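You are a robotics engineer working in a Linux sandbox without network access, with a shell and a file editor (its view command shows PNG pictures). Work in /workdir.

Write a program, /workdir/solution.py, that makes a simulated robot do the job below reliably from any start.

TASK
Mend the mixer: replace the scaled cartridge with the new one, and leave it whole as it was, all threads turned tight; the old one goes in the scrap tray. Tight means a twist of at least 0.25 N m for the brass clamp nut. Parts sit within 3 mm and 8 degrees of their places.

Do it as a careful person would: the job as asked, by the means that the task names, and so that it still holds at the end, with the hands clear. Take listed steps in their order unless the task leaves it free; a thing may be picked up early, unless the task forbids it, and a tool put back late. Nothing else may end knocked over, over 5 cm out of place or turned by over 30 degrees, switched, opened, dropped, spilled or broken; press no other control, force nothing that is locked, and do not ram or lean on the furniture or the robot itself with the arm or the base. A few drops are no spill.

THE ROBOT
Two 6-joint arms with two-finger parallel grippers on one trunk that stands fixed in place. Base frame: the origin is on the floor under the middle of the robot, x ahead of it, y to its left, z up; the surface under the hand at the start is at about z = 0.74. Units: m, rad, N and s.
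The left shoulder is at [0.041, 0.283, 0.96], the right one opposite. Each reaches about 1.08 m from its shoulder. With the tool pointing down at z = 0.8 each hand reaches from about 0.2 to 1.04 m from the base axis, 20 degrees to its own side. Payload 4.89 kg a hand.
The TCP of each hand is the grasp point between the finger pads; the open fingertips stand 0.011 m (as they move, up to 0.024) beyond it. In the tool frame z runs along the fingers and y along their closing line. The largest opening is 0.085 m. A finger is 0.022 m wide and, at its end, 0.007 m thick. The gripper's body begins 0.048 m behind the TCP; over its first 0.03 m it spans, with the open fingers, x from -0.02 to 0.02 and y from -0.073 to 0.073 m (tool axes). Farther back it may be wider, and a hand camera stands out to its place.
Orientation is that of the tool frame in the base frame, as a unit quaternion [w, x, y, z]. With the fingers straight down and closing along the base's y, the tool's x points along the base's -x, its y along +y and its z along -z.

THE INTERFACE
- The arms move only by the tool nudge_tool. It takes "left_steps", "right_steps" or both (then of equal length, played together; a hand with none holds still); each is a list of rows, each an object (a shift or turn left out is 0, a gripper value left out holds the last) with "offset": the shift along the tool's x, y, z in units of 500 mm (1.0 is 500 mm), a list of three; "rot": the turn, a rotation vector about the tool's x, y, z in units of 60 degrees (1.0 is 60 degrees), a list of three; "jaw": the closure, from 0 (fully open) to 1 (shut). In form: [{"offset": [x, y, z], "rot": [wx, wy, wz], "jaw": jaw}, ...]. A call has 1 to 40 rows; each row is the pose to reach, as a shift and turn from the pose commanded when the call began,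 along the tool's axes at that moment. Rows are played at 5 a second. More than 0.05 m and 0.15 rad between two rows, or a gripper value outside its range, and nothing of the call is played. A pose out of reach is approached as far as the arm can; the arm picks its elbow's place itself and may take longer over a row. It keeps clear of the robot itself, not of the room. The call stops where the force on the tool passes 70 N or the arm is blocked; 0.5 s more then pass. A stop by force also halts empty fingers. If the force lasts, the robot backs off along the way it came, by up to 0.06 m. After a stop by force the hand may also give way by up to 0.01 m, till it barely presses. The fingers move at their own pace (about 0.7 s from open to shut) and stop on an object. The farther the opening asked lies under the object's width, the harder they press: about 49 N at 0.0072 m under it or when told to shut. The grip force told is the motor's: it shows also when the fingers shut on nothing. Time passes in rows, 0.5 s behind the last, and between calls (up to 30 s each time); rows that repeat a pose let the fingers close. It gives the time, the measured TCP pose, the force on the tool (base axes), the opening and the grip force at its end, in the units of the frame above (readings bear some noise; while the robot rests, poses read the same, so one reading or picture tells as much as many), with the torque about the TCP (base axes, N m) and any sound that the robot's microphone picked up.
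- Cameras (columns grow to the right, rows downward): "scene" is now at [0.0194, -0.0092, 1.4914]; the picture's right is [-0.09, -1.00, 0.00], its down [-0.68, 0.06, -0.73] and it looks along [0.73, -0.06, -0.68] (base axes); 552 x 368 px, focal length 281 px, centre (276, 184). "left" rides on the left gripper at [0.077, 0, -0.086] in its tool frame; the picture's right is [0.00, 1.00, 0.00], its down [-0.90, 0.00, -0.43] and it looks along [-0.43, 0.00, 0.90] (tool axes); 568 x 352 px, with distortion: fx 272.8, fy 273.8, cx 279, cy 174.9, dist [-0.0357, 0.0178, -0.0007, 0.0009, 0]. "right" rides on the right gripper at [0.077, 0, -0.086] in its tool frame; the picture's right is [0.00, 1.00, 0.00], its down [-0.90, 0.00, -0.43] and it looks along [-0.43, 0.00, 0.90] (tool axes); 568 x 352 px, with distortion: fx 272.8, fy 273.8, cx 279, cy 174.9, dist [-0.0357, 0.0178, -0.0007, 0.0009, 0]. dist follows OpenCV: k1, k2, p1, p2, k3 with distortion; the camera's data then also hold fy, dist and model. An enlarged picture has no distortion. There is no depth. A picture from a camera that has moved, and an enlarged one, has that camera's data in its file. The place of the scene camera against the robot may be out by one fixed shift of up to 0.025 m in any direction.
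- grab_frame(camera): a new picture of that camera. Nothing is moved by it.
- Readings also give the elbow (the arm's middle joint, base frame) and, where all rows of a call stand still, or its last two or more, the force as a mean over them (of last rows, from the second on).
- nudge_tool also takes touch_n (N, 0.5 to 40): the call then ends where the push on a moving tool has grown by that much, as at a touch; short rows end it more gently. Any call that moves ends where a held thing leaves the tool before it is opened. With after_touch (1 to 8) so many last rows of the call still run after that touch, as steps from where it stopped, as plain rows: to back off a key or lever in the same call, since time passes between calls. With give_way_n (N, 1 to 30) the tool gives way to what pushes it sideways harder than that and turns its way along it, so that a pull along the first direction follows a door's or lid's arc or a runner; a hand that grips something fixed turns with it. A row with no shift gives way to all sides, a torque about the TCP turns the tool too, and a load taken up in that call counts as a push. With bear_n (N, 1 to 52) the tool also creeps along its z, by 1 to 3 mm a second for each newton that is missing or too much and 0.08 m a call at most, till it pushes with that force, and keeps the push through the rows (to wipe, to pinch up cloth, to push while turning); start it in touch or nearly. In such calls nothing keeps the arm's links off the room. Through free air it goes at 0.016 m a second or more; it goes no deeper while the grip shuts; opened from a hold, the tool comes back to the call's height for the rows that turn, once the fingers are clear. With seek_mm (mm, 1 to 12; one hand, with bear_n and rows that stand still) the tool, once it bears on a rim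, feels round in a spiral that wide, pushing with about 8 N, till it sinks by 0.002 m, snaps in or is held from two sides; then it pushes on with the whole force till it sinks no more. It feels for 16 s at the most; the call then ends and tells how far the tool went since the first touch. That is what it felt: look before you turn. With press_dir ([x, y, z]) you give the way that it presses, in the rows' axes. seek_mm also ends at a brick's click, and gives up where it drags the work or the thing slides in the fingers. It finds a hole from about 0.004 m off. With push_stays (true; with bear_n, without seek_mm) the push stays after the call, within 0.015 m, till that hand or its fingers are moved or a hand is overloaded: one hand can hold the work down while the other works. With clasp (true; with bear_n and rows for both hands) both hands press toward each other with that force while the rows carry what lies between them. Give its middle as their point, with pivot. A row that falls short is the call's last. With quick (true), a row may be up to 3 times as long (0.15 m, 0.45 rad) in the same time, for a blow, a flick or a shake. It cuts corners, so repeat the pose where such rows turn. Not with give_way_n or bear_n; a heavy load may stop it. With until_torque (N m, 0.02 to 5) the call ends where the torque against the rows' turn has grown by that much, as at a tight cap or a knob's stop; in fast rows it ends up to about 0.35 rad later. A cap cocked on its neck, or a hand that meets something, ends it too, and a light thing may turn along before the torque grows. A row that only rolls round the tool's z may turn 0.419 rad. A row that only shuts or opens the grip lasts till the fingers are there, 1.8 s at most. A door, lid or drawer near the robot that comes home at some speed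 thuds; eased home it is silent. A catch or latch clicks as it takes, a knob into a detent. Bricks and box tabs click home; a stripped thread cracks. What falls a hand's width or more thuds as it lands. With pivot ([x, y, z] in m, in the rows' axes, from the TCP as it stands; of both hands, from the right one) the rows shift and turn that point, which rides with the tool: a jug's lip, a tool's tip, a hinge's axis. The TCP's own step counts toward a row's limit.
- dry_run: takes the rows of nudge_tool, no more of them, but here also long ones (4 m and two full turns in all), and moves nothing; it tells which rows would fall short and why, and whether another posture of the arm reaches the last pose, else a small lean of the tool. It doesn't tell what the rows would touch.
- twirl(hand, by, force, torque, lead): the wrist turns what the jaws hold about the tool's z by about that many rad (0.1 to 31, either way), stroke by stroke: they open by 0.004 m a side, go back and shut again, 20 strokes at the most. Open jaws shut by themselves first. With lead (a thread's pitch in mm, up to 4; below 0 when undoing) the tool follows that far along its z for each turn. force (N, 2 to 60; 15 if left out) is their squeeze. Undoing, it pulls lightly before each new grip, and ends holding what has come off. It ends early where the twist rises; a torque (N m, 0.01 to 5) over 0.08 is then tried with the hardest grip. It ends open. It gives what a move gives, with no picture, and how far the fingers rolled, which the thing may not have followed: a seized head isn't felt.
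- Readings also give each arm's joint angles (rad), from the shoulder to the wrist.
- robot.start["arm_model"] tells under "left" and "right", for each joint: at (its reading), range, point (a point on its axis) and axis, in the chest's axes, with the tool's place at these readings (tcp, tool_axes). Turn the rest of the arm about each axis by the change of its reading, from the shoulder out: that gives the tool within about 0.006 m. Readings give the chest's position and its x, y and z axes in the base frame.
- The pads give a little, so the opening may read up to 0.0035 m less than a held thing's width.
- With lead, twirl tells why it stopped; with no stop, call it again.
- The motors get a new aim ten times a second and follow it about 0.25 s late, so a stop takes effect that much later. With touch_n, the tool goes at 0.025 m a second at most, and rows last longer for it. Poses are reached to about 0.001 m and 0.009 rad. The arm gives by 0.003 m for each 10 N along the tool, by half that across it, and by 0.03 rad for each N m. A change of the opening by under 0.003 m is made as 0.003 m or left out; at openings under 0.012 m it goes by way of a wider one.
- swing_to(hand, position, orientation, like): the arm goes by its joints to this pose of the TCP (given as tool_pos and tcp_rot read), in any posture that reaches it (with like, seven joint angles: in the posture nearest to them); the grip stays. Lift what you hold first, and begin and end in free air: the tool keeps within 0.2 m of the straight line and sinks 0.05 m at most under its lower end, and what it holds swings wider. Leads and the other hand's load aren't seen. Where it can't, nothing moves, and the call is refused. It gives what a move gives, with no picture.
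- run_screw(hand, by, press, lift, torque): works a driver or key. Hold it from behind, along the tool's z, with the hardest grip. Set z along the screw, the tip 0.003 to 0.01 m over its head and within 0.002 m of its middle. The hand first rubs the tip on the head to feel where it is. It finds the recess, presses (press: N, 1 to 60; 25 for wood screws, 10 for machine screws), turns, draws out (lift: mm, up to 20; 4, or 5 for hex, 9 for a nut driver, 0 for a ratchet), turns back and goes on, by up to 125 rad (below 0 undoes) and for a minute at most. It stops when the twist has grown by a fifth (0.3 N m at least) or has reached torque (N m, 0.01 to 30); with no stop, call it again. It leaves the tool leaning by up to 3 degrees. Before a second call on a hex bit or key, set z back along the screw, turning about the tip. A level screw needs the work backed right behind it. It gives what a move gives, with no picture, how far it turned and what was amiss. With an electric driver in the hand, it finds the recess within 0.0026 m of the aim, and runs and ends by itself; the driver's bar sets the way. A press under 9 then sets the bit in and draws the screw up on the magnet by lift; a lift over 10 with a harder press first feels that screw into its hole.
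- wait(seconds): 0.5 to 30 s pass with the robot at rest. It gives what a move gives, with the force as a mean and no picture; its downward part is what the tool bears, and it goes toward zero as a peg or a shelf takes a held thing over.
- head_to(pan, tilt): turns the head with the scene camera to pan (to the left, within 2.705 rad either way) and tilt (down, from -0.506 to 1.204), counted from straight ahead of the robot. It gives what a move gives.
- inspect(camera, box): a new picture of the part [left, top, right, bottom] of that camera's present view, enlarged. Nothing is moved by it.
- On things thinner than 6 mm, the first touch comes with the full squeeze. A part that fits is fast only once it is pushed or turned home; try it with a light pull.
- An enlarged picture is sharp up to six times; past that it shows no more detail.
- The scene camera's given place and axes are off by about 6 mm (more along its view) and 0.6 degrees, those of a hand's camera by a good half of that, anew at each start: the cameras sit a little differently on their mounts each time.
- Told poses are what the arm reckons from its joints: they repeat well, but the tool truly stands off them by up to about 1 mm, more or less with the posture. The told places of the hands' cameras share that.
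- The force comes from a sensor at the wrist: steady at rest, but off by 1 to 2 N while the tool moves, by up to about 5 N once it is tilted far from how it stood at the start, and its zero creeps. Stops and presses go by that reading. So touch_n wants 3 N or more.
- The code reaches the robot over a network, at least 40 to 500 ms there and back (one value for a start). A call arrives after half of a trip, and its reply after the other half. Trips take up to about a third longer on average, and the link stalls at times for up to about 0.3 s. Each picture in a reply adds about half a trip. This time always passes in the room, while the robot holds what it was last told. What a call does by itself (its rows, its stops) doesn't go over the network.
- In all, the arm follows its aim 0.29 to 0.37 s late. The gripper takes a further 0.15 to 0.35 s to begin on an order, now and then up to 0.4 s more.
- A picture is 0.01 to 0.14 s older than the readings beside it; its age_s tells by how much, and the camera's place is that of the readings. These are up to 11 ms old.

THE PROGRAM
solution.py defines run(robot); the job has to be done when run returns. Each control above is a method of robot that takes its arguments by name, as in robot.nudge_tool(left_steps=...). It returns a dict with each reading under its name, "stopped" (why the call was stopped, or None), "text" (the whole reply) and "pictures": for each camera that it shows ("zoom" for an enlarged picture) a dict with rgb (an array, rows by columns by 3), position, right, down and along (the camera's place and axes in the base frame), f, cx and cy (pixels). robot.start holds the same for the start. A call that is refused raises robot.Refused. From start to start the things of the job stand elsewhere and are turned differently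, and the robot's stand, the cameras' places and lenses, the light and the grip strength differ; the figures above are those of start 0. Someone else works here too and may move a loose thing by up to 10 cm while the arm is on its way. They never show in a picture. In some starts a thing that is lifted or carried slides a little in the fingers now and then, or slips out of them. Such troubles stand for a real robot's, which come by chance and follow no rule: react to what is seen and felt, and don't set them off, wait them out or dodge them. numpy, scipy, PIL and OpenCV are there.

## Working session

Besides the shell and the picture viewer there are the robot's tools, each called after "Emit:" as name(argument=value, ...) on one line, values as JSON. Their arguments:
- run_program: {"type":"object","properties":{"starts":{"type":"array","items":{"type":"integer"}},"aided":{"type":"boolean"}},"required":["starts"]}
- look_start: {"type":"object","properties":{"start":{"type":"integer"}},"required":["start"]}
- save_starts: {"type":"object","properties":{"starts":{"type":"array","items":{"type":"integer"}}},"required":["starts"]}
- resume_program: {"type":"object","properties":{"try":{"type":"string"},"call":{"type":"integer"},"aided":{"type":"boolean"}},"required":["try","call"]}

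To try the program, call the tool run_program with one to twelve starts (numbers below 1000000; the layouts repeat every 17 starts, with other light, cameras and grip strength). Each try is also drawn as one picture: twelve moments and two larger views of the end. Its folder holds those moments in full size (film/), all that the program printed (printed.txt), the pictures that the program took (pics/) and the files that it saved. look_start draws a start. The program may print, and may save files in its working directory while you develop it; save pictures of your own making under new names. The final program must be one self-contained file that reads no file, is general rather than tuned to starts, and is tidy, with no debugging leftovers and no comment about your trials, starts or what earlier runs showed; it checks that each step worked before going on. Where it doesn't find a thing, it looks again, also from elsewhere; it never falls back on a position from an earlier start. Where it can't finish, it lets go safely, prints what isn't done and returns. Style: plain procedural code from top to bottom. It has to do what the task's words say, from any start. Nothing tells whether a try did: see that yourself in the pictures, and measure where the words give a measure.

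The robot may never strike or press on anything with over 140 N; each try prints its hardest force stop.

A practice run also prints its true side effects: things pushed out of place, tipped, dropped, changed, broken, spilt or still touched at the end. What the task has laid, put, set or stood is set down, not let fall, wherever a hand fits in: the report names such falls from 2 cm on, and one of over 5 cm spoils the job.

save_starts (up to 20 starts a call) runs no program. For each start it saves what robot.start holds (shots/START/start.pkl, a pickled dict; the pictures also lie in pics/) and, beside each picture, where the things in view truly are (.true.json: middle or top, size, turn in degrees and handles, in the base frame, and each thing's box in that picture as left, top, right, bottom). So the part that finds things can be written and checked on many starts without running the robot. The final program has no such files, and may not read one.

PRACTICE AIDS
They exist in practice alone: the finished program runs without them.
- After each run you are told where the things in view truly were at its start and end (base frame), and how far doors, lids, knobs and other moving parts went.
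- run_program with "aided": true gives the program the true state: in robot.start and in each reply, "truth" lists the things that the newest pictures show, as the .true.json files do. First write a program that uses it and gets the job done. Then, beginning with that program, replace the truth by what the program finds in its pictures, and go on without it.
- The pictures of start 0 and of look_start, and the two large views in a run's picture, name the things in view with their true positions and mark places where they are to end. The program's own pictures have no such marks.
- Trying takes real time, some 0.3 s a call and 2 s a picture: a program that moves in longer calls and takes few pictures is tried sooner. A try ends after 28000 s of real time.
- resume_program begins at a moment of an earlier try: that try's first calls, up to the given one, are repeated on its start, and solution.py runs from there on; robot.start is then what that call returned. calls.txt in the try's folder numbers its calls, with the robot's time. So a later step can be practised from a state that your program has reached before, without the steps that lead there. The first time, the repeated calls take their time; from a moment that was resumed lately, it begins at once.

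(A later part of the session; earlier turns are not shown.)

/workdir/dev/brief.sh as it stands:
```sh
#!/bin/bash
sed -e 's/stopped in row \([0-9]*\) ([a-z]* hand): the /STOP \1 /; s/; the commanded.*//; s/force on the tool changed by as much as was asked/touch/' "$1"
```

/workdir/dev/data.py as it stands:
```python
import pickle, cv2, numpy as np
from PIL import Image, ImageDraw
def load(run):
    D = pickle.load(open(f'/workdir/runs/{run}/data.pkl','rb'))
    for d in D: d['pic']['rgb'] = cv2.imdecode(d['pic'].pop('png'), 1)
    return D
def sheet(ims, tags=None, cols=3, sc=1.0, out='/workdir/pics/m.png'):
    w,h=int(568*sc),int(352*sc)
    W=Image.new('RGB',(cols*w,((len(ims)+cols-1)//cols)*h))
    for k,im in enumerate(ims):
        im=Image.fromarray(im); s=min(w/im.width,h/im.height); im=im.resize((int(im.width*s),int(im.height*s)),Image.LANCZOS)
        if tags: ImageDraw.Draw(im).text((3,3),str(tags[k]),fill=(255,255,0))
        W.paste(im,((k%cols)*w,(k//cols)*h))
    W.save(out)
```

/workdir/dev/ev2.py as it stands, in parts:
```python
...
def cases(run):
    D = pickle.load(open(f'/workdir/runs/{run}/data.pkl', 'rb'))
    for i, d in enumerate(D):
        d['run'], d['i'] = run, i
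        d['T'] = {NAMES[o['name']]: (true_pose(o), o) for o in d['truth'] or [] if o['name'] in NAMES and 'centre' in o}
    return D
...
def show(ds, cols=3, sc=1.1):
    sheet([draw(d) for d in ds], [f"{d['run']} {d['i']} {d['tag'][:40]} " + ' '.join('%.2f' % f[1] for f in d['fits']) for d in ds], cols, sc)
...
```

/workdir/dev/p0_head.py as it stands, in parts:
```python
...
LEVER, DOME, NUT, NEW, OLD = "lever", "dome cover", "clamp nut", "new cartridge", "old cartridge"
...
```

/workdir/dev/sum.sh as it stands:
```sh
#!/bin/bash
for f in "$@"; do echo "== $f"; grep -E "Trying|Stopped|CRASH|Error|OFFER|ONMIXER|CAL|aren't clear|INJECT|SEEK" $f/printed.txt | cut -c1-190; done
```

Emit:
run_program(starts=[15,17,18,19,20,21,22,23,24,25,26,27], aided=true)

```text
start 15: the program ran to its end; ended at 833 s after 693 calls; force stops 0; side effects: none; picture: runs/020_start15/film.png
truly, at the start (base frame, m): new cartridge middle [0.735, -0.067, 0.773], turned 84.0 degrees; dome cover middle [0.65, -0.09, 0.841], turned -90.0 degrees; tap lever middle [0.618, -0.09, 0.881], turned -90.0 degrees; scrap tray top [0.607, 0.146, 0.744], turned -79.0 degrees; scrap tray middle [0.607, 0.146, 0.751], turned -79.0 degrees
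truly, at the end (base frame, m): new cartridge middle [0.735, -0.067, 0.773], turned 84.0 degrees; brass clamp nut middle [0.65, -0.09, 0.841], turned -90.0 degrees; dome cover middle [0.879, -0.664, 0.768], turned -67.0 degrees; tap lever middle [0.504, -0.21, 0.754], turned 36.0 degrees; scaled cartridge middle [0.648, -0.09, 0.851], turned -90.0 degrees; scrap tray top [0.607, 0.146, 0.744], turned -79.0 degrees; scrap tray middle [0.607, 0.146, 0.751], turned -79.0 degrees

start 17: the program ran to its end; ended at 510 s after 302 calls; force stops 0; side effects: none; picture: runs/020_start17/film.png
truly, at the start (base frame, m): new cartridge middle [0.657, -0.191, 0.773], turned 171.0 degrees; dome cover middle [0.8, -0.09, 0.841], turned -90.0 degrees; tap lever middle [0.768, -0.09, 0.881], turned -90.0 degrees; scrap tray top [0.792, 0.143, 0.744], turned -101.0 degrees; scrap tray middle [0.792, 0.143, 0.751], turned -101.0 degrees
truly, at the end (base frame, m): new cartridge middle [0.799, -0.09, 0.851], turned -91.0 degrees; dome cover middle [0.8, -0.09, 0.841], turned -90.0 degrees; tap lever middle [0.768, -0.089, 0.881], turned -91.0 degrees; scaled cartridge middle [0.789, 0.144, 0.777], turned -75.0 degrees; scrap tray top [0.792, 0.143, 0.744], turned -101.0 degrees

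start 18: the program ran to its end; ended at 317 s after 184 calls; force stops 0; side effects: mixer nut on the floor; picture: runs/020_start18/film.png
truly, at the start (base frame, m): new cartridge middle [0.765, -0.23, 0.773], turned 76.0 degrees; dome cover middle [0.7, -0.04, 0.841], turned -90.0 degrees; tap lever middle [0.668, -0.04, 0.881], turned -90.0 degrees; scrap tray top [0.76, 0.235, 0.744], turned -73.0 degrees; scrap tray middle [0.76, 0.235, 0.751], turned -73.0 degrees
truly, at the end (base frame, m): new cartridge middle [0.765, -0.23, 0.773], turned 76.0 degrees; dome cover middle [0.484, 0.005, 0.768], turned -172.0 degrees; tap lever middle [0.536, -0.184, 0.759], turned -141.0 degrees; scaled cartridge middle [0.698, -0.04, 0.851], turned -90.0 degrees; scrap tray top [0.76, 0.235, 0.744], turned -73.0 degrees; scrap tray middle [0.76, 0.235, 0.751], turned -73.0 degrees

start 19: the program ran to its end; ended at 231 s after 133 calls; force stops 0; side effects: none; picture: runs/020_start19/film.png
truly, at the start (base frame, m): new cartridge middle [0.872, 0.048, 0.773], turned 46.0 degrees; dome cover middle [0.75, 0.01, 0.841], turned -90.0 degrees; tap lever middle [0.718, 0.01, 0.881], turned -90.0 degrees; scrap tray top [0.642, 0.274, 0.744], turned -129.0 degrees; scrap tray middle [0.642, 0.274, 0.751], turned -129.0 degrees
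truly, at the end (base frame, m): new cartridge middle [0.872, 0.048, 0.773], turned 46.0 degrees; brass clamp nut middle [0.75, 0.01, 0.841], turned -90.0 degrees; dome cover middle [0.75, 0.01, 0.841], turned -90.0 degrees; tap lever middle [0.848, -0.105, 0.758], turned 51.0 degrees; scaled cartridge middle [0.749, 0.01, 0.851], turned -90.0 degrees; scrap tray top [0.642, 0.274, 0.744], turned -129.0 degrees; scrap tray middle [0.642, 0.274, 0.751], turned -129.0 degrees

start 20: the program ran to its end; ended at 630 s after 387 calls; force stops 0; side effects: none; picture: runs/020_start20/film.png
truly, at the start (base frame, m): new cartridge middle [0.689, -0.229, 0.773], turned -163.0 degrees; dome cover middle [0.75, -0.09, 0.841], turned -90.0 degrees; tap lever middle [0.718, -0.09, 0.881], turned -90.0 degrees; scrap tray top [0.673, 0.105, 0.744], turned -113.0 degrees
truly, at the end (base frame, m): new cartridge middle [0.749, -0.09, 0.851], turned -90.0 degrees; dome cover middle [0.75, -0.09, 0.841], turned -89.0 degrees; tap lever middle [0.718, -0.09, 0.881], turned -89.0 degrees; scaled cartridge middle [0.674, 0.107, 0.777], turned -78.0 degrees; scrap tray top [0.673, 0.105, 0.744], turned -113.0 degrees

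start 21: the program ran to its end; ended at 655 s after 345 calls; force stops 0; side effects: none; picture: runs/020_start21/film.png
truly, at the start (base frame, m): new cartridge middle [0.735, -0.156, 0.773], turned -55.0 degrees; dome cover middle [0.75, 0.01, 0.841], turned -90.0 degrees; tap lever middle [0.718, 0.01, 0.881], turned -90.0 degrees; scrap tray top [0.655, 0.314, 0.744], turned -56.0 degrees; scrap tray middle [0.655, 0.314, 0.751], turned -56.0 degrees
truly, at the end (base frame, m): new cartridge middle [0.749, 0.01, 0.851], turned -90.0 degrees; dome cover middle [0.75, 0.01, 0.841], turned -92.0 degrees; tap lever middle [0.718, 0.009, 0.881], turned -89.0 degrees; scaled cartridge middle [0.651, 0.309, 0.777], turned -66.0 degrees; scrap tray top [0.655, 0.314, 0.744], turned -56.0 degrees; scrap tray middle [0.655, 0.314, 0.751], turned -56.0 degrees

start 22: the program ran to its end; ended at 997 s after 557 calls; force stops 0; side effects: none; picture: runs/020_start22/film.png
truly, at the start (base frame, m): new cartridge middle [0.757, -0.195, 0.773], turned 41.0 degrees; dome cover middle [0.7, -0.04, 0.841], turned -90.0 degrees; tap lever middle [0.668, -0.04, 0.881], turned -90.0 degrees; scrap tray top [0.648, 0.181, 0.744], turned -61.0 degrees; scrap tray middle [0.648, 0.181, 0.751], turned -61.0 degrees
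truly, at the end (base frame, m): new cartridge middle [0.698, -0.04, 0.851], turned -90.0 degrees; dome cover middle [0.7, -0.04, 0.841], turned -104.0 degrees; tap lever middle [0.668, -0.04, 0.881], turned -90.0 degrees; scaled cartridge middle [0.64, 0.179, 0.777], turned -71.0 degrees; scrap tray top [0.648, 0.181, 0.744], turned -61.0 degrees; scrap tray middle [0.648, 0.181, 0.751], turned -61.0 degrees

start 23: the program ran to its end; ended at 279 s after 174 calls; force stops 0; side effects: none; picture: runs/020_start23/film.png
truly, at the start (base frame, m): new cartridge middle [0.932, -0.151, 0.773], turned 19.0 degrees; dome cover middle [0.85, 0.01, 0.841], turned -90.0 degrees; tap lever middle [0.818, 0.01, 0.881], turned -90.0 degrees; scrap tray top [0.848, 0.192, 0.744], turned -102.0 degrees
truly, at the end (base frame, m): new cartridge middle [0.898, -0.083, 0.764], turned -10.0 degrees; brass clamp nut middle [0.838, -0.289, 0.756], turned -108.0 degrees; dome cover middle [0.809, -0.169, 0.761], turned -81.0 degrees; tap lever middle [0.978, -0.091, 0.754], turned -100.0 degrees; scaled cartridge middle [0.842, 0.191, 0.777], turned -78.0 degrees; scrap tray top [0.848, 0.192, 0.744], turned -102.0 degrees

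start 24: the program ran to its end; ended at 669 s after 388 calls; force stops 0; side effects: none; picture: runs/020_start24/film.png
truly, at the start (base frame, m): new cartridge middle [0.735, -0.115, 0.773], turned 91.0 degrees; dome cover middle [0.85, 0.01, 0.841], turned -90.0 degrees; tap lever middle [0.818, 0.01, 0.881], turned -90.0 degrees; scrap tray top [0.877, 0.222, 0.744], turned -97.0 degrees; scrap tray middle [0.877, 0.222, 0.751], turned -97.0 degrees
truly, at the end (base frame, m): new cartridge middle [0.848, 0.01, 0.851], turned -85.0 degrees; dome cover middle [0.85, 0.01, 0.841], turned -105.0 degrees; tap lever middle [0.961, -0.071, 0.754], turned -62.0 degrees; scaled cartridge middle [0.872, 0.22, 0.777], turned -76.0 degrees; scrap tray top [0.877, 0.222, 0.744], turned -97.0 degrees

start 25: the program ran to its end; ended at 807 s after 427 calls; force stops 1, the hardest at 70 N; side effects: none; picture: runs/020_start25/film.png
truly, at the start (base frame, m): new cartridge middle [0.758, -0.286, 0.773], turned 164.0 degrees; dome cover middle [0.8, -0.09, 0.841], turned -90.0 degrees; tap lever middle [0.768, -0.09, 0.881], turned -90.0 degrees; scrap tray top [0.798, 0.222, 0.744], turned -55.0 degrees; scrap tray middle [0.798, 0.222, 0.751], turned -55.0 degrees
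truly, at the end (base frame, m): new cartridge middle [0.799, -0.09, 0.851], turned -90.0 degrees; dome cover middle [0.8, -0.09, 0.841], turned 180.0 degrees; tap lever middle [0.695, -0.134, 0.754], turned 103.0 degrees; scaled cartridge middle [0.792, 0.218, 0.777], turned -69.0 degrees; scrap tray top [0.798, 0.222, 0.744], turned -55.0 degrees

start 26: the program ran to its end; ended at 275 s after 172 calls; force stops 0; side effects: mixer old was dropped, not set down; picture: runs/020_start26/film.png
truly, at the start (base frame, m): new cartridge middle [0.715, -0.151, 0.773], turned 72.0 degrees; dome cover middle [0.75, 0.01, 0.841], turned -90.0 degrees; tap lever middle [0.718, 0.01, 0.881], turned -90.0 degrees; scrap tray top [0.627, 0.197, 0.744], turned -124.0 degrees; scrap tray middle [0.627, 0.197, 0.751], turned -124.0 degrees
truly, at the end (base frame, m): new cartridge middle [0.715, -0.151, 0.773], turned 72.0 degrees; brass clamp nut middle [0.62, -0.23, 0.756], turned -105.0 degrees; dome cover middle [0.77, -0.26, 0.761], turned -88.0 degrees; tap lever middle [0.899, -0.299, 0.758], turned -6.0 degrees; scaled cartridge middle [0.633, 0.18, 0.76], turned -131.0 degrees; scrap tray top [0.628, 0.192, 0.744], turned -121.0 degrees; scrap tray middle [0.628, 0.192, 0.751], turned -121.0 degrees

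start 27: the program ran to its end; ended at 411 s after 249 calls; force stops 0; side effects: none; picture: runs/020_start27/film.png
truly, at the start (base frame, m): new cartridge middle [0.817, -0.264, 0.773], turned -15.0 degrees; dome cover middle [0.8, -0.04, 0.841], turned -90.0 degrees; tap lever middle [0.768, -0.04, 0.881], turned -90.0 degrees; scrap tray top [0.702, 0.153, 0.744], turned -84.0 degrees; scrap tray middle [0.702, 0.153, 0.751], turned -84.0 degrees
truly, at the end (base frame, m): new cartridge middle [0.799, -0.04, 0.851], turned -91.0 degrees; brass clamp nut middle [0.8, -0.04, 0.841], turned -108.0 degrees; dome cover middle [0.8, -0.04, 0.841], turned -90.0 degrees; tap lever middle [0.75, -0.104, 0.769], turned -109.0 degrees; scaled cartridge middle [0.696, 0.154, 0.777], turned -78.0 degrees; scrap tray top [0.702, 0.153, 0.744], turned -84.0 degrees; scrap tray middle [0.702, 0.153, 0.751], turned -84.0 degrees
```

```bash
cd /workdir; dev/sum.sh runs/020_start* | grep -v "CAL\|OFFER\|ONMIXER\|SEEK" | cut -c1-140
```

```text
== runs/020_start15
     INJECT lever far=True pitch=-0.70
Trying again: the lever slipped out of the fingers
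     INJECT dome cover far=True pitch=-0.88
Trying again: the dome cover slipped out of the fingers
Trying again: the right hand didn't get to its place
Trying again: the right hand didn't get to its place
Trying again: the right hand didn't get to its place
Trying again: the right hand didn't get to its place
Trying again: the right hand didn't get to its place
Trying again: the right hand didn't get to its place
Trying again: the right hand didn't get to its place
Stopped, as it went wrong too often. Not done: take off the dome cover; undo the clamp nut; put the old cartridge in the scrap tray; fit the
== runs/020_start17
     INJECT lever far=True pitch=-0.66
     INJECT lever far=True pitch=0.20
Trying again: the lever slipped out of the fingers
     INJECT clamp nut far=True pitch=-0.75
Trying again: the lever slipped out of the fingers
== runs/020_start18
     INJECT lever far=True pitch=0.48
Trying again: the lever slipped out of the fingers
     INJECT dome cover far=True pitch=-0.07
Trying again: the dome cover slipped out of the fingers
     INJECT clamp nut far=True pitch=0.00
Trying again: the clamp nut slipped out of the fingers
Stopped, as the clamp nut isn't to be found. Not done: undo the clamp nut; put the old cartridge in the scrap tray; fit the new cartridge; t
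== runs/020_start19
     INJECT lever far=True pitch=0.00
Trying again: the lever slipped out of the fingers
Trying again: the fingers missed the lever
Trying again: the fingers missed the lever
Trying again: the fingers missed the lever
Trying again: the fingers missed the lever
Trying again: the fingers missed the lever
Trying again: the fingers missed the lever
Trying again: the fingers missed the lever
Stopped, as it went wrong too often. Not done: take off the lever; take off the dome cover; undo the clamp nut; put the old cartridge in the
== runs/020_start20
     INJECT lever far=True pitch=-0.87
Trying again: the lever slipped out of the fingers
     INJECT clamp nut far=True pitch=-1.07
Trying again: the clamp nut slipped out of the fingers
     INJECT new cartridge far=True pitch=-1.10
Trying again: the new cartridge slipped out of the fingers
== runs/020_start21
     INJECT clamp nut far=True pitch=-0.70
Trying again: the clamp nut slipped out of the fingers
     INJECT clamp nut far=True pitch=-0.93
== runs/020_start22
Trying again: the lever slipped out of the fingers
     INJECT dome cover far=True pitch=-1.00
Trying again: the old cartridge slipped out of the fingers
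Trying again: the clamp nut slipped out of the fingers
Trying again: stopped in row 3 (right hand): the held thing left the tool; the commanded pose is now the measured one
     INJECT lever far=True pitch=0.00
Trying again: the lever slipped out of the fingers
     INJECT lever far=True pitch=0.45
Trying again: the lever slipped out of the fingers
Trying again: the lever slipped out of the fingers
== runs/020_start23
     INJECT lever far=True pitch=-0.04
Trying again: the lever slipped out of the fingers
     INJECT clamp nut far=True pitch=-0.95
     INJECT new cartridge far=True pitch=0.00
Trying again: the new cartridge slipped out of the fingers
Stopped, as no hand can get at the new cartridge where it lies. Not done: fit the new cartridge; tighten the clamp nut; fit the dome cover; 
== runs/020_start24
     INJECT lever far=True pitch=-0.41
     INJECT clamp nut far=True pitch=0.00
Trying again: the clamp nut slipped out of the fingers
Trying again: stopped in row 3 (right hand): the held thing left the tool; the commanded pose is now the measured one
     INJECT lever far=True pitch=0.00
Trying again: the lever slipped out of the fingers
Trying again: the fingers met something on their way to the lever
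Trying again: the fingers met something on their way to the lever
Trying again: the fingers met something on their way to the lever
Trying again: the fingers met something on their way to the lever
Trying again: the fingers met something on their way to the lever
Trying again: the fingers met something on their way to the lever
Trying again: the fingers met something on their way to the lever
Stopped, as it went wrong too often. Not done: fit the lever
== runs/020_start25
     INJECT lever far=True pitch=-0.47
Trying again: the lever slipped out of the fingers
     INJECT clamp nut far=True pitch=0.31
Trying again: the clamp nut slipped out of the fingers
     INJECT dome cover far=True pitch=0.00
Trying again: the dome cover slipped out of the fingers
Trying again: the fingers missed the lever
Trying again: the fingers missed the lever
Trying again: the fingers missed the lever
Trying again: the fingers missed the lever
Trying again: the fingers missed the lever
Trying again: the fingers missed the lever
Trying again: stopped in row 1 (right hand): the force on the tool passed its limit at 70 N (the readings are from after the stop); the comm
Stopped, as no hand can get at the lever where it lies. Not done: fit the lever
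== runs/020_start26
Trying again: the lever slipped out of the fingers
     INJECT dome cover far=True pitch=-1.01
     INJECT old cartridge far=True pitch=-0.83
Trying again: the old cartridge slipped out of the fingers
Stopped, as no hand can get at the old cartridge where it lies. Not done: put the old cartridge in the scrap tray; fit the new cartridge; ti
== runs/020_start27
     INJECT lever far=True pitch=0.00
Trying again: the lever slipped out of the fingers
Stopped, as no hand can get at the lever where it lies. Not done: fit the lever
```

```bash
cd /workdir; for s in 19 24 25; do echo == $s; n=$(grep -n "fingers m" runs/020_start$s/printed.txt | head -1 | cut -d: -f1); sed -n $((n-14)),$((n+1))p runs/020_start$s/printed.txt | cut -c1-210; done; echo; for s in 23 26 27; do grep "fit#" runs/020_start$s/printed.txt | tail -2 | cut -c1-200; done; echo; n=$(grep -n "didn't get" runs/020_start15/printed.txt | head -1 | cut -d: -f1); sed -n $((n-6)),$((n))p runs/020_start15/printed.txt | cut -c1-330
```

```text
== 19
#76 [121] move<travel<overlook r [ 0.7369 -0.1613  0.9762] y-65.0 t-8.5 F[0.0, 0.1, -0.4] Tz0.04 w0.0853  
#77 [122] move<travel<overlook r [ 0.7368 -0.1611  0.9762] y-64.9 t-8.6 F[-0.1, 0.1, -0.3] Tz0.03 w0.0853  
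     fit#33 examine<spot_in_view<search<strip lever s=0.51 p=[ 0.7442 -0.0036  0.8035] yaw=-87.2 lean=171.1 TRUE [0.848, -0.105, 0.758] z0=0.726 yaw=141 tilt=90
     fit#34 examine<spot_in_view<search<strip lever s=0.39 p=[0.8534 0.0495 0.764 ] yaw=172.8 lean=91.3 TRUE [0.848, -0.105, 0.758] z0=0.726 yaw=141 tilt=90
     fit#35 examine<spot_in_view<search<strip lever s=0.38 p=[ 0.7839 -0.0369  0.7838] yaw=-40.7 lean=88.3 TRUE [0.848, -0.105, 0.758] z0=0.726 yaw=141 tilt=90
     fit#36 examine<spot_in_view<search<strip lever s=0.38 p=[ 0.7216 -0.0471  0.8047] yaw=104.6 lean=176.5 TRUE [0.848, -0.105, 0.758] z0=0.726 yaw=141 tilt=90
#83 [132] move<travel<overlook r [ 0.7583 -0.0009  0.9208] y4.9 t-8.9 F[0.7, 0.1, 0.2] Tz0.03 w0.0853  
#84 [133] move<travel<overlook r [ 0.759  -0.0004  0.9202] y4.7 t-8.5 F[0.7, 0.3, 0.4] Tz0.03 w0.0853  
     fit#37 examine<search<strip lever s=0.40 p=[0.7448 0.0072 0.8039] yaw=-179.9 lean=174.1 TRUE [0.848, -0.105, 0.758] z0=0.726 yaw=141 tilt=90
#86 [136] move<travel<grip_on_mixer r [0.7499 0.01   0.9165] y0.3 t0.0 F[-0.1, 0.3, 0.2] Tz0.01 w0.0763  
#87 [137] move<travel<grip_on_mixer r [0.75   0.0111 0.9166] y0.3 t0.1 F[0.2, -0.2, 0.8] Tz0.0 w0.0763  
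#88 [140] move<grip_on_mixer<take_off r [0.75   0.0104 0.8862] y0.3 t0.0 F[-0.1, -0.1, 0.8] Tz0.02 w0.0763  
#89 [142] close_on<grip_on_mixer<take_off r [0.75   0.0101 0.8863] y0.1 t0.0 F[-0.3, -1.7, 0.8] Tz0.02 w0.0087  
#90 [144] close_on<grip_on_mixer<take_off r [0.75   0.0103 0.8864] y0.1 t0.0 F[-0.4, -0.2, 0.9] Tz0.02 w0.0667  
Trying again: the fingers missed the lever
#91 [146] move<back_off r [0.75   0.0104 0.9302] y0.1 t0.0 F[-0.1, 0.1, 0.4] Tz0.0 w0.0667  
== 24
     fit#54 examine<spot_in_view<search<fetch lever s=0.29 p=[ 0.9754 -0.0662  0.7637] yaw=170.8 lean=90.3 TRUE [0.961, -0.071, 0.754] z0=0.731 yaw=28 tilt=175
     fit#55 examine<spot_in_view<search<fetch lever s=0.32 p=[ 0.8735 -0.0292  0.7837] yaw=32.6 lean=90.5 TRUE [0.961, -0.071, 0.754] z0=0.731 yaw=28 tilt=175
#344 [602] move<travel<overlook r [ 0.9099 -0.1193  0.8975] y70.0 t11.0 F[-0.3, 1.8, 0.6] Tz-0.03 w0.0851  
#345 [604] move<travel<overlook r [ 0.9094 -0.1182  0.8975] y70.2 t11.3 F[0.1, 1.4, 0.4] Tz-0.02 w0.0851  
     fit#56 examine<search<fetch<push_on lever s=0.44 p=[ 0.9294 -0.093   0.7839] yaw=27.3 lean=177.2 TRUE [0.961, -0.071, 0.754] z0=0.731 yaw=28 tilt=175
#347 [608] move<travel<rest r [ 0.4983 -0.4196  1.036 ] y0.0 t0.5 F[-0.5, 1.0, -0.4] Tz-0.01 w0.0851  
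#348 [609] move<travel<rest r [ 0.5005 -0.4195  1.0408] y0.0 t-0.1 F[-0.1, 1.2, -0.6] Tz-0.03 w0.0851  
#349 [614] move<travel<fetch l [ 0.9115 -0.0626  0.8786] y117.0 t-28.5 F[1.9, 0.0, 0.0] Tz-0.1 w0.0808  
#350 [615] move<travel<fetch l [ 0.9143 -0.0607  0.848 ] y117.6 t-28.8 F[1.7, -0.3, 0.0] Tz-0.06 w0.0813  
     fit#57 examine<confirm<fetch<push_on lever s=0.58 p=[ 0.9364 -0.0873  0.7837] yaw=28.5 lean=175.2 TRUE [0.961, -0.071, 0.754] z0=0.731 yaw=28 tilt=175
#352 [616] move<travel<fetch l [ 0.9192 -0.0564  0.845 ] y118.4 t-28.7 F[1.6, -0.3, 0.0] Tz-0.07 w0.0808  
#353 [617] move<travel<fetch l [ 0.9193 -0.0558  0.8463] y118.4 t-28.5 F[1.7, -0.3, -0.2] Tz-0.08 w0.0813  
     fit#58 examine<confirm<fetch<push_on lever s=0.55 p=[ 0.9369 -0.0869  0.7835] yaw=28.1 lean=174.6 TRUE [0.961, -0.071, 0.754] z0=0.731 yaw=28 tilt=175
#355 [620] move<fetch<push_on l [ 0.9288 -0.0722  0.8132] y118.3 t-28.3 F[3.4, -0.9, -0.7] Tz-0.16 w0.0813  the force on the tool changed by as much as was asked 
Trying again: the fingers met something on their way to the lever
#356 [622] move<back_off l [ 0.9277 -0.0721  0.84  ] y118.3 t-28.6 F[2.3, 0.2, -0.4] Tz-0.15 w0.0813  
== 25
#348 [678] move<travel<measure_on_mixer r [ 0.7721 -0.0901  0.9048] y-0.3 t25.7 F[-0.3, -0.8, -0.2] Tz0.03 w0.0853  
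#349 [679] move<travel<measure_on_mixer r [ 0.7713 -0.0901  0.9048] y-0.4 t25.7 F[-0.2, -0.6, -0.4] Tz0.04 w0.0853  
     fit#58 measure_on_mixer<look_on_mixer<look_on_mixer<is_home dome cover s=0.40 p=[ 0.7989 -0.0902  0.8189] yaw=-0.3 lean=0.2 TRUE [0.8, -0.09, 0.841] z0=0.82 yaw=-90 tilt=0
     ONMIXER dome cover -0.44 ['snap']
Done: fit the dome cover
#351 [683] move<travel<fetch r [ 0.6983 -0.2188  0.8459] y89.6 t29.8 F[-0.6, 1.3, 0.6] Tz-0.04 w0.0813  
#352 [684] move<travel<fetch r [ 0.6989 -0.2202  0.8459] y90.1 t29.8 F[-0.7, 0.9, 0.8] Tz-0.07 w0.0813  
     fit#59 examine<confirm<fetch<push_on lever s=0.37 p=[ 0.6993 -0.198   0.783 ] yaw=178.5 lean=176.4 TRUE [0.662, -0.181, 0.754] z0=0.731 yaw=-180 tilt=175
#354 [686] move<travel<fetch r [ 0.6977 -0.2347  0.8439] y88.4 t29.7 F[-0.5, 1.1, 1.2] Tz-0.05 w0.0813  
#355 [688] move<travel<fetch r [ 0.6985 -0.2343  0.845 ] y88.5 t29.8 F[-0.6, 0.8, 1.1] Tz-0.05 w0.0813  
     fit#60 examine<confirm<fetch<push_on lever s=0.36 p=[ 0.7001 -0.1953  0.7819] yaw=177.2 lean=176.7 TRUE [0.662, -0.181, 0.754] z0=0.731 yaw=-180 tilt=175
#357 [692] move<fetch<push_on r [ 0.7001 -0.2028  0.7927] y88.6 t29.8 F[-0.5, 0.7, 1.4] Tz-0.02 w0.0813  
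#358 [694] close_on<fetch<push_on r [ 0.6998 -0.203   0.7933] y88.6 t29.7 F[-0.5, -0.1, 2.7] Tz-0.05 w0.0  
#359 [696] close_on<fetch<push_on r [ 0.6997 -0.2032  0.7925] y88.6 t29.7 F[-0.6, 0.6, 1.4] Tz-0.05 w0.0668  
Trying again: the fingers missed the lever
#360 [698] move<back_off r [ 0.6995 -0.203   0.8399] y88.6 t29.7 F[-0.8, 1.0, 0.4] Tz-0.08 w0.0668  

     fit#31 examine<spot_in_view<search<fetch new cartridge s=0.44 p=[ 0.9017 -0.1142  0.7581] yaw=98.6 lean=89.7 TRUE [0.898, -0.083, 0.764] z0=0.732 yaw=80 tilt=78
     fit#32 examine<search<fetch<push_on new cartridge s=0.48 p=[ 0.9008 -0.1163  0.7605] yaw=104.9 lean=82.5 TRUE [0.898, -0.083, 0.764] z0=0.732 yaw=80 tilt=78
     fit#40 examine<search<fetch<scrap_old_cartridge old cartridge s=0.61 p=[0.6544 0.1556 0.7616] yaw=134.7 lean=90.8 TRUE [0.633, 0.18, 0.76] z0=0.738 yaw=-41 tilt=91
     fit#41 examine<confirm<fetch<scrap_old_cartridge old cartridge s=0.57 p=[0.6567 0.1553 0.7566] yaw=134.8 lean=90.8 TRUE [0.633, 0.18, 0.76] z0=0.738 yaw=-41 tilt=91
     fit#34 measure_grasp<offer<offer<push_on dome cover s=0.58 p=[ 0.8009 -0.0401  0.9014] yaw=-0.3 lean=0.0 TRUE [0.801, -0.04, 0.923] z0=0.902 yaw=0 tilt=0
     fit#35 measure_on_mixer<look_on_mixer<look_on_mixer<is_home dome cover s=0.41 p=[ 0.7985 -0.0403  0.8193] yaw=-0.0 lean=0.1 TRUE [0.8, -0.04, 0.841] z0=0.82 yaw=0 tilt=0

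     fit#95 examine<spot_in_view<search<strip dome cover s=0.32 p=[0.6511 0.1505 0.7682] yaw=13.1 lean=89.8 TRUE [0.879, -0.664, 0.768] z0=0.73 yaw=23 tilt=90
     fit#96 examine<spot_in_view<search<strip dome cover s=-1.00 p=[1.0371 0.3308 0.7686] yaw=-90.0 lean=90.0 TRUE [0.879, -0.664, 0.768] z0=0.73 yaw=23 tilt=90
#193 [257] move<travel<rest l [0.4996 0.4196 1.039 ] y0.1 t0.5 F[-0.4, 0.3, -0.2] Tz0.01 w0.0852  
#194 [258] move<travel<rest l [0.5    0.4196 1.0414] y-0.5 t-0.3 F[0.2, 0.0, -0.1] Tz-0.01 w0.0852  
#195 [263] move<travel<overlook r [0.3789 0.3111 0.9747] y56.6 t-0.1 F[-0.8, 0.3, 0.6] Tz0.01 w0.0852  right hand out of reach, approached as far as the arm can: row 19 (row 19: the arm would meet the other arm; short by 0.014 m and 0.017 rad)
#196 [264] move<travel<overlook r [0.3784 0.3116 0.9749] y56.6 t0.0 F[-0.7, 0.1, 0.4] Tz0.0 w0.0852  right hand out of reach, approached as far as the arm can: row 1 (row 1: the arm would meet the other arm; short by 0.012 m and 0.017 rad)
Trying again: the right hand didn't get to its place
```

```bash
cd /workdir/dev; grep "fit#" ../runs/020_start19/printed.txt | sed -n 4,30p | cut -c1-130; python - <<'E'
from ev2 import *
D=cases('020_start19')
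ids=[d['i'] for d in D if d['tag'].startswith('search') and 'strip' in d['tag']]
print(ids)
ds=[D[i] for i in ids[:3]+[33,35,37]]+[cases('020_start23')[-1],cases('020_start26')[-1]]
D=cases('020_start27'); ds+=[d for d in D if d['tag'].startswith('examine<search') and d['fits'][-1][0]==LEVER][-1:]
show(ds,3,1.1)
E
```

```text
     fit#19 examine<spot_in_view<search<strip lever s=0.38 p=[ 0.7229 -0.0527  0.7839] yaw=-11.8 lean=171.0 TRUE [0.848, -0.105, 0
     fit#20 examine<spot_in_view<search<strip lever s=0.29 p=[ 0.9375 -0.2074  0.7641] yaw=-91.5 lean=92.2 TRUE [0.848, -0.105, 0.
     fit#21 examine<spot_in_view<search<strip lever s=0.18 p=[ 0.8864 -0.0309  0.7635] yaw=-166.8 lean=90.3 TRUE [0.848, -0.105, 0
     fit#22 examine<spot_in_view<search<strip lever s=0.38 p=[ 0.7255 -0.0049  0.7637] yaw=-9.3 lean=92.0 TRUE [0.848, -0.105, 0.7
     fit#23 examine<search<strip lever s=0.42 p=[ 0.7006 -0.0425  0.7642] yaw=168.7 lean=92.2 TRUE [0.848, -0.105, 0.758] z0=0.726
     fit#24 examine<search<strip lever s=0.35 p=[0.7083 0.0168 0.8033] yaw=164.5 lean=174.8 TRUE [0.848, -0.105, 0.758] z0=0.726 y
     fit#26 examine<spot_in_view<search<strip lever s=0.33 p=[0.88   0.0368 0.7645] yaw=-5.7 lean=94.2 TRUE [0.848, -0.105, 0.758]
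     fit#27 examine<spot_in_view<search<strip lever s=0.32 p=[ 0.8211 -0.1124  0.7634] yaw=136.2 lean=89.7 TRUE [0.848, -0.105, 0.
     fit#28 examine<spot_in_view<search<strip lever s=0.38 p=[ 0.7252 -0.0589  0.7829] yaw=3.1 lean=170.3 TRUE [0.848, -0.105, 0.7
     fit#29 examine<spot_in_view<search<strip lever s=0.40 p=[ 0.7709 -0.0417  0.805 ] yaw=75.3 lean=175.6 TRUE [0.848, -0.105, 0.
     fit#30 examine<search<strip lever s=0.44 p=[ 0.7744 -0.042   0.7837] yaw=170.6 lean=91.8 TRUE [0.848, -0.105, 0.758] z0=0.726
     fit#31 examine<search<strip lever s=0.32 p=[ 0.7346 -0.0464  0.7849] yaw=59.3 lean=173.0 TRUE [0.848, -0.105, 0.758] z0=0.726
     fit#33 examine<spot_in_view<search<strip lever s=0.51 p=[ 0.7442 -0.0036  0.8035] yaw=-87.2 lean=171.1 TRUE [0.848, -0.105, 0
     fit#34 examine<spot_in_view<search<strip lever s=0.39 p=[0.8534 0.0495 0.764 ] yaw=172.8 lean=91.3 TRUE [0.848, -0.105, 0.758
     fit#35 examine<spot_in_view<search<strip lever s=0.38 p=[ 0.7839 -0.0369  0.7838] yaw=-40.7 lean=88.3 TRUE [0.848, -0.105, 0.
     fit#36 examine<spot_in_view<search<strip lever s=0.38 p=[ 0.7216 -0.0471  0.8047] yaw=104.6 lean=176.5 TRUE [0.848, -0.105, 0
     fit#37 examine<search<strip lever s=0.40 p=[0.7448 0.0072 0.8039] yaw=-179.9 lean=174.1 TRUE [0.848, -0.105, 0.758] z0=0.726 
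[18, 25, 32]
```

View /workdir/pics/m.png

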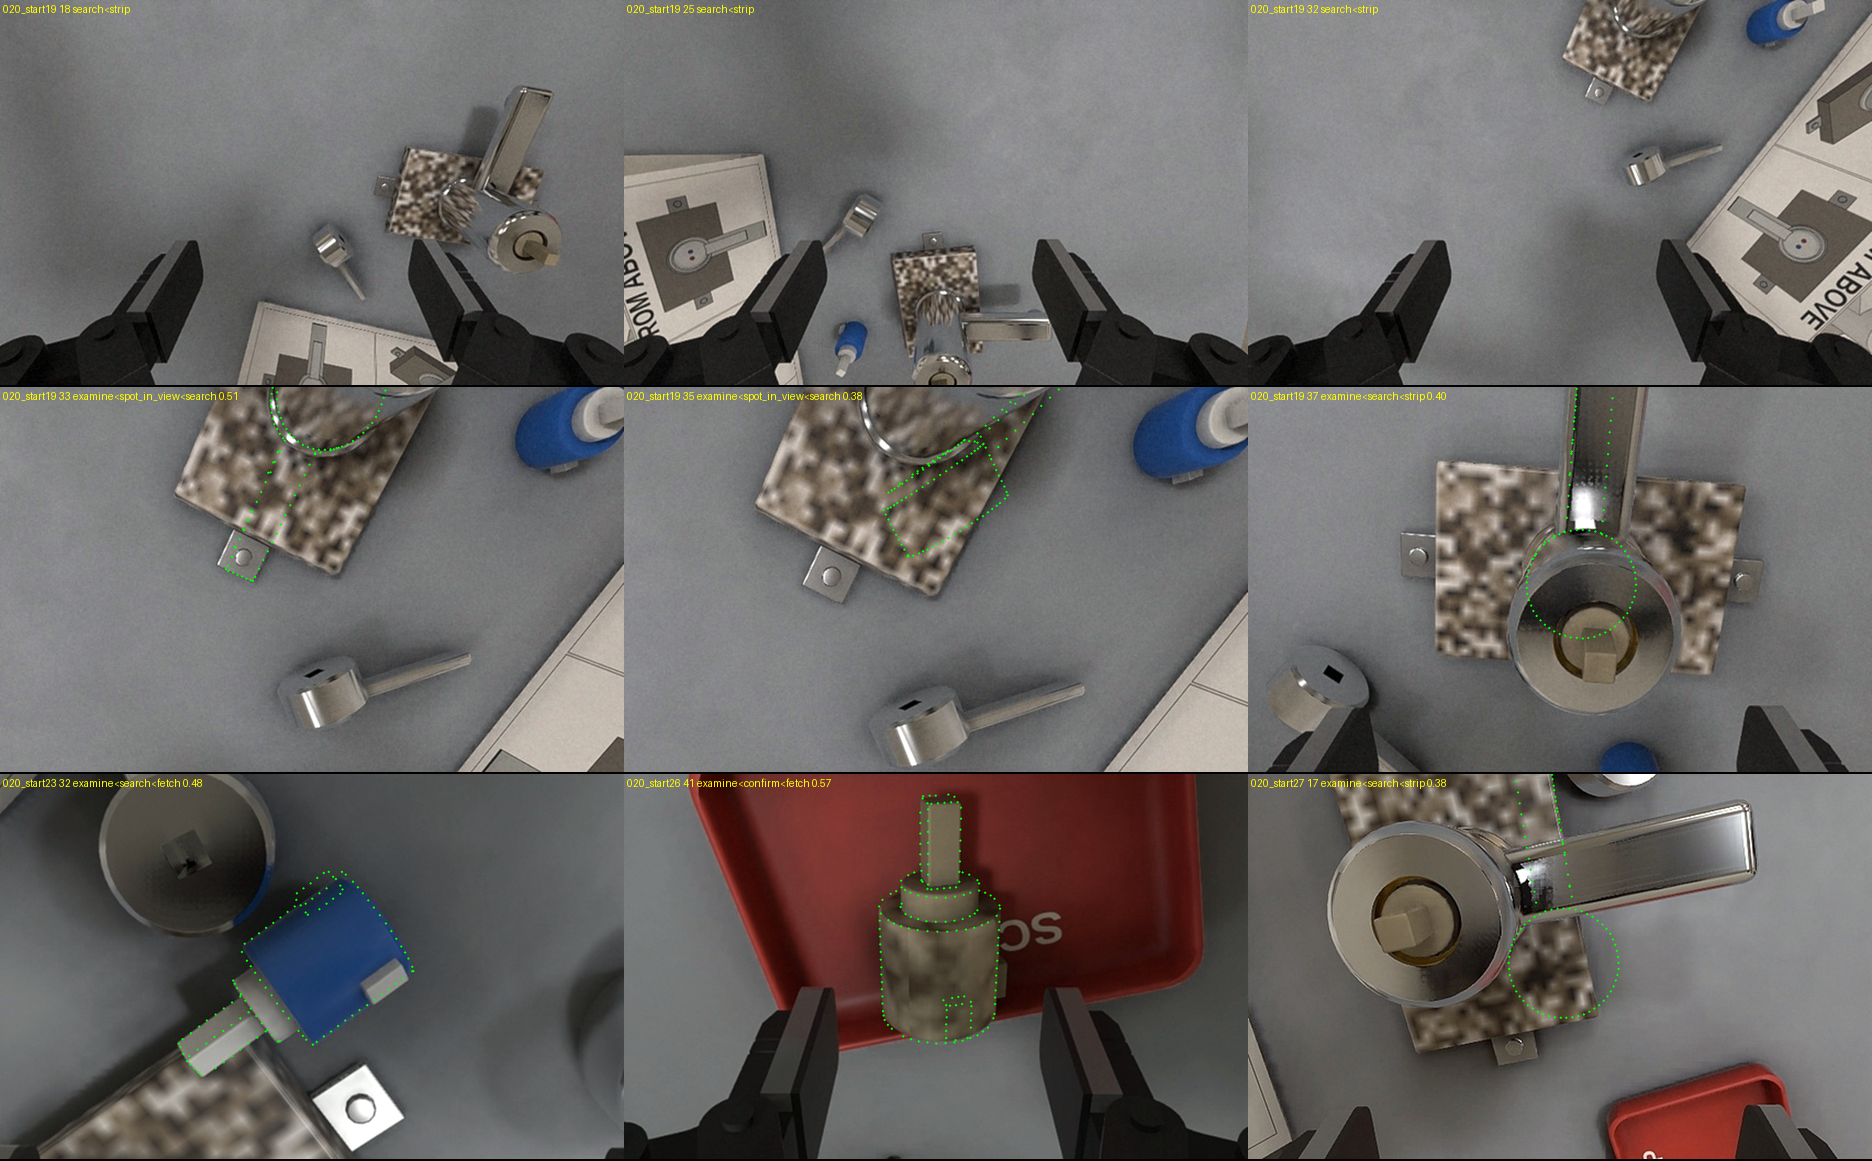

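```bash
cd /workdir; for s in 22 26 17 24; do echo == $s; grep -n -E "left the tool|INJECT|examine<search|slipped" runs/020_start$s/printed.txt | sed -E 's/F\[.*\] Tz[-0-9.]* //; s/the commanded.*//' | cut -c1-200; done
```

```text
== 22
36:#41 [58] move<travel<set_down r [ 0.6293 -0.2196  0.8697] y6.5 t-0.0 w0.0191  the held thing left the tool heard: thud
37:Trying again: the lever slipped out of the fingers
54:     fit#20 examine<search<strip lever s=0.42 p=[ 0.7038 -0.2119  0.7628] yaw=99.2 lean=91.7 TRUE [0.731, -0.221, 0.758] z0=0.726 yaw=111 tilt=90
68:     INJECT dome cover far=True pitch=-1.00
142:#141 [243] move<take_off<scrap_old_cartridge l [ 0.7001 -0.0398  0.9002] y-26.4 t17.2 w0.0155  the held thing left the tool 
143:Trying again: the old cartridge slipped out of the fingers
231:#221 [386] move<travel<offer r [ 0.7179 -0.3399  0.864 ] y0.2 t-0.1 w0.037  the held thing left the tool 
232:Trying again: the clamp nut slipped out of the fingers
240:     fit#40 examine<search<fetch<screw_on_nut clamp nut s=0.79 p=[ 0.7138 -0.3402  0.7407] yaw=0.0 lean=1.0 TRUE [0.715, -0.34, 0.756] z0=0.74 yaw=-20 tilt=0
241:     fit#40 examine<search<fetch<screw_on_nut clamp nut s=0.75 p=[ 0.7144 -0.3399  0.74  ] yaw=0.0 lean=0.0 TRUE [0.715, -0.34, 0.756] z0=0.74 yaw=-20 tilt=0
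337:#317 [585] nudge<push_down<press_from_above r [ 0.7002 -0.0404  0.8855] y-0.0 t0.0 w0.0277  the held thing left the tool 
338:Trying again: stopped in row 3 (right hand): the held thing left the tool; 
390:     fit#59 examine<search<fetch<push_on lever s=0.37 p=[ 0.6731 -0.096   0.7861] yaw=47.4 lean=174.9 TRUE [0.705, -0.247, 0.759] z0=0.74 yaw=94 tilt=0
400:     fit#65 examine<search<fetch<push_on lever s=0.67 p=[ 0.7018 -0.2118  0.7379] yaw=93.1 lean=7.3 TRUE [0.705, -0.247, 0.759] z0=0.74 yaw=94 tilt=0
412:     INJECT lever far=True pitch=0.00
415:Trying again: the lever slipped out of the fingers
424:     fit#73 examine<search<fetch<push_on lever s=0.55 p=[ 0.8045 -0.1284  0.7637] yaw=-31.5 lean=90.3 TRUE [0.807, -0.091, 0.758] z0=0.726 yaw=-34 tilt=90
433:     fit#79 examine<search<fetch<push_on lever s=0.40 p=[ 0.8119 -0.1193  0.7625] yaw=-48.3 lean=86.7 TRUE [0.807, -0.091, 0.758] z0=0.726 yaw=-34 tilt=90
442:     fit#85 examine<search<fetch<push_on lever s=0.35 p=[ 0.6705 -0.0882  0.783 ] yaw=103.1 lean=87.6 TRUE [0.807, -0.091, 0.758] z0=0.726 yaw=-34 tilt=90
450:     fit#91 examine<search<fetch<push_on lever s=0.56 p=[ 0.8046 -0.1281  0.7625] yaw=-37.1 lean=89.3 TRUE [0.807, -0.091, 0.758] z0=0.726 yaw=-34 tilt=90
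457:     INJECT lever far=True pitch=0.45
460:Trying again: the lever slipped out of the fingers
469:     fit#98 examine<search<fetch<push_on lever s=0.43 p=[ 0.6976 -0.0542  0.8031] yaw=-91.6 lean=169.5 TRUE [0.648, -0.469, 0.758] z0=0.726 yaw=-21 tilt=90
492:     fit#114 examine<search<fetch<push_on lever s=0.27 p=[ 0.8735 -0.075   0.7636] yaw=-83.1 lean=89.2 TRUE [0.648, -0.469, 0.758] z0=0.726 yaw=-21 tilt=90
503:     fit#120 examine<search<fetch<push_on lever s=0.50 p=[ 0.6761 -0.446   0.7627] yaw=-29.2 lean=91.9 TRUE [0.648, -0.469, 0.758] z0=0.726 yaw=-21 tilt=90
510:#490 [879] move<travel<set_down r [ 0.6882 -0.3069  0.8593] y22.4 t-28.9 w0.0205  the held thing left the tool 
511:Trying again: the lever slipped out of the fingers
522:     fit#127 examine<search<fetch<push_on lever s=0.61 p=[ 0.6143 -0.2891  0.7361] yaw=-50.2 lean=5.9 TRUE [0.589, -0.266, 0.759] z0=0.74 yaw=-47 tilt=0
523:     fit#127 examine<search<fetch<push_on lever s=0.51 p=[ 0.6114 -0.2901  0.74  ] yaw=-49.9 lean=0.0 TRUE [0.589, -0.266, 0.759] z0=0.74 yaw=-47 tilt=0
537:     fit#134 examine<search<fetch<push_on lever s=0.60 p=[ 0.6022 -0.2152  0.7392] yaw=-52.4 lean=1.4 TRUE [0.582, -0.19, 0.759] z0=0.74 yaw=-51 tilt=0
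538:     fit#134 examine<search<fetch<push_on lever s=0.56 p=[ 0.6023 -0.2154  0.74  ] yaw=-53.7 lean=0.0 TRUE [0.582, -0.19, 0.759] z0=0.74 yaw=-51 tilt=0
== 26
31:#44 [50] move<travel<set_down r [ 0.7688 -0.2597  0.9108] y2.1 t-0.1 w0.0328  the held thing left the tool heard: thud
32:Trying again: the lever slipped out of the fingers
43:     fit#23 examine<search<strip lever s=0.37 p=[ 0.8292 -0.0082  0.764 ] yaw=-12.8 lean=87.6 TRUE [0.899, -0.299, 0.758] z0=0.726 yaw=84 tilt=90
54:     fit#29 examine<search<strip lever s=0.36 p=[ 0.7977 -0.0472  0.8041] yaw=89.7 lean=175.4 TRUE [0.899, -0.299, 0.758] z0=0.726 yaw=84 tilt=90
57:     fit#30 examine<search<strip lever s=0.39 p=[ 0.8114 -0.028   0.7644] yaw=-157.4 lean=94.0 TRUE [0.899, -0.299, 0.758] z0=0.726 yaw=84 tilt=90
72:     INJECT dome cover far=True pitch=-1.01
147:     INJECT old cartridge far=True pitch=-0.83
150:Trying again: the old cartridge slipped out of the fingers
161:     fit#40 examine<search<fetch<scrap_old_cartridge old cartridge s=0.61 p=[0.6544 0.1556 0.7616] yaw=134.7 lean=90.8 TRUE [0.633, 0.18, 0.76] z0=0.738 yaw=-41 tilt=91
== 17
31:     INJECT lever far=True pitch=-0.66
34:     INJECT lever far=True pitch=0.20
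37:Trying again: the lever slipped out of the fingers
49:     fit#17 examine<search<strip lever s=0.68 p=[ 0.6594 -0.3831  0.7362] yaw=-34.2 lean=0.5 TRUE [0.632, -0.365, 0.759] z0=0.74 yaw=-34 tilt=0
50:     fit#17 examine<search<strip lever s=0.57 p=[ 0.6582 -0.3835  0.74  ] yaw=-36.0 lean=0.0 TRUE [0.632, -0.365, 0.759] z0=0.74 yaw=-34 tilt=0
114:     INJECT clamp nut far=True pitch=-0.75
282:#264 [448] move<travel<offer r [ 0.6578 -0.3831  0.8422] y-36.1 t0.1 w0.0056  the held thing left the tool 
283:Trying again: the lever slipped out of the fingers
294:     fit#43 examine<search<fetch<push_on lever s=0.69 p=[ 0.6671 -0.3876  0.7377] yaw=-30.9 lean=3.5 TRUE [0.638, -0.372, 0.759] z0=0.74 yaw=-29 tilt=0
295:     fit#43 examine<search<fetch<push_on lever s=0.61 p=[ 0.6656 -0.3875  0.74  ] yaw=-30.4 lean=0.0 TRUE [0.638, -0.372, 0.759] z0=0.74 yaw=-29 tilt=0
== 24
34:     INJECT lever far=True pitch=-0.41
108:     INJECT clamp nut far=True pitch=0.00
111:Trying again: the clamp nut slipped out of the fingers
119:     fit#18 examine<search<strip clamp nut s=0.78 p=[ 0.7052 -0.2361  0.7392] yaw=0.0 lean=1.1 TRUE [0.706, -0.235, 0.756] z0=0.74 yaw=10 tilt=0
120:     fit#18 examine<search<strip clamp nut s=0.68 p=[ 0.7053 -0.2358  0.7399] yaw=0.0 lean=0.0 TRUE [0.706, -0.235, 0.756] z0=0.74 yaw=10 tilt=0
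276:#263 [473] nudge<push_down<press_from_above r [0.8491 0.0091 0.8853] y0.2 t-0.0 w0.0285  the held thing left the tool 
277:Trying again: stopped in row 3 (right hand): the held thing left the tool; 
329:     INJECT lever far=True pitch=0.00
332:Trying again: the lever slipped out of the fingers
344:     fit#43 examine<search<fetch<push_on lever s=0.38 p=[ 0.9329 -0.0845  0.7407] yaw=-165.4 lean=1.1 TRUE [0.961, -0.071, 0.754] z0=0.731 yaw=28 tilt=175
345:     fit#43 examine<search<fetch<push_on lever s=0.36 p=[ 0.9332 -0.0842  0.74  ] yaw=-166.3 lean=0.0 TRUE [0.961, -0.071, 0.754] z0=0.731 yaw=28 tilt=175
355:     fit#49 examine<search<fetch<push_on lever s=0.49 p=[ 0.9332 -0.0857  0.742 ] yaw=-152.4 lean=2.2 TRUE [0.961, -0.071, 0.754] z0=0.731 yaw=28 tilt=175
356:     fit#49 examine<search<fetch<push_on lever s=0.43 p=[ 0.9352 -0.0851  0.74  ] yaw=-152.4 lean=0.0 TRUE [0.961, -0.071, 0.754] z0=0.731 yaw=28 tilt=175
370:     fit#56 examine<search<fetch<push_on lever s=0.44 p=[ 0.9294 -0.093   0.7839] yaw=27.3 lean=177.2 TRUE [0.961, -0.071, 0.754] z0=0.731 yaw=28 tilt=175
```

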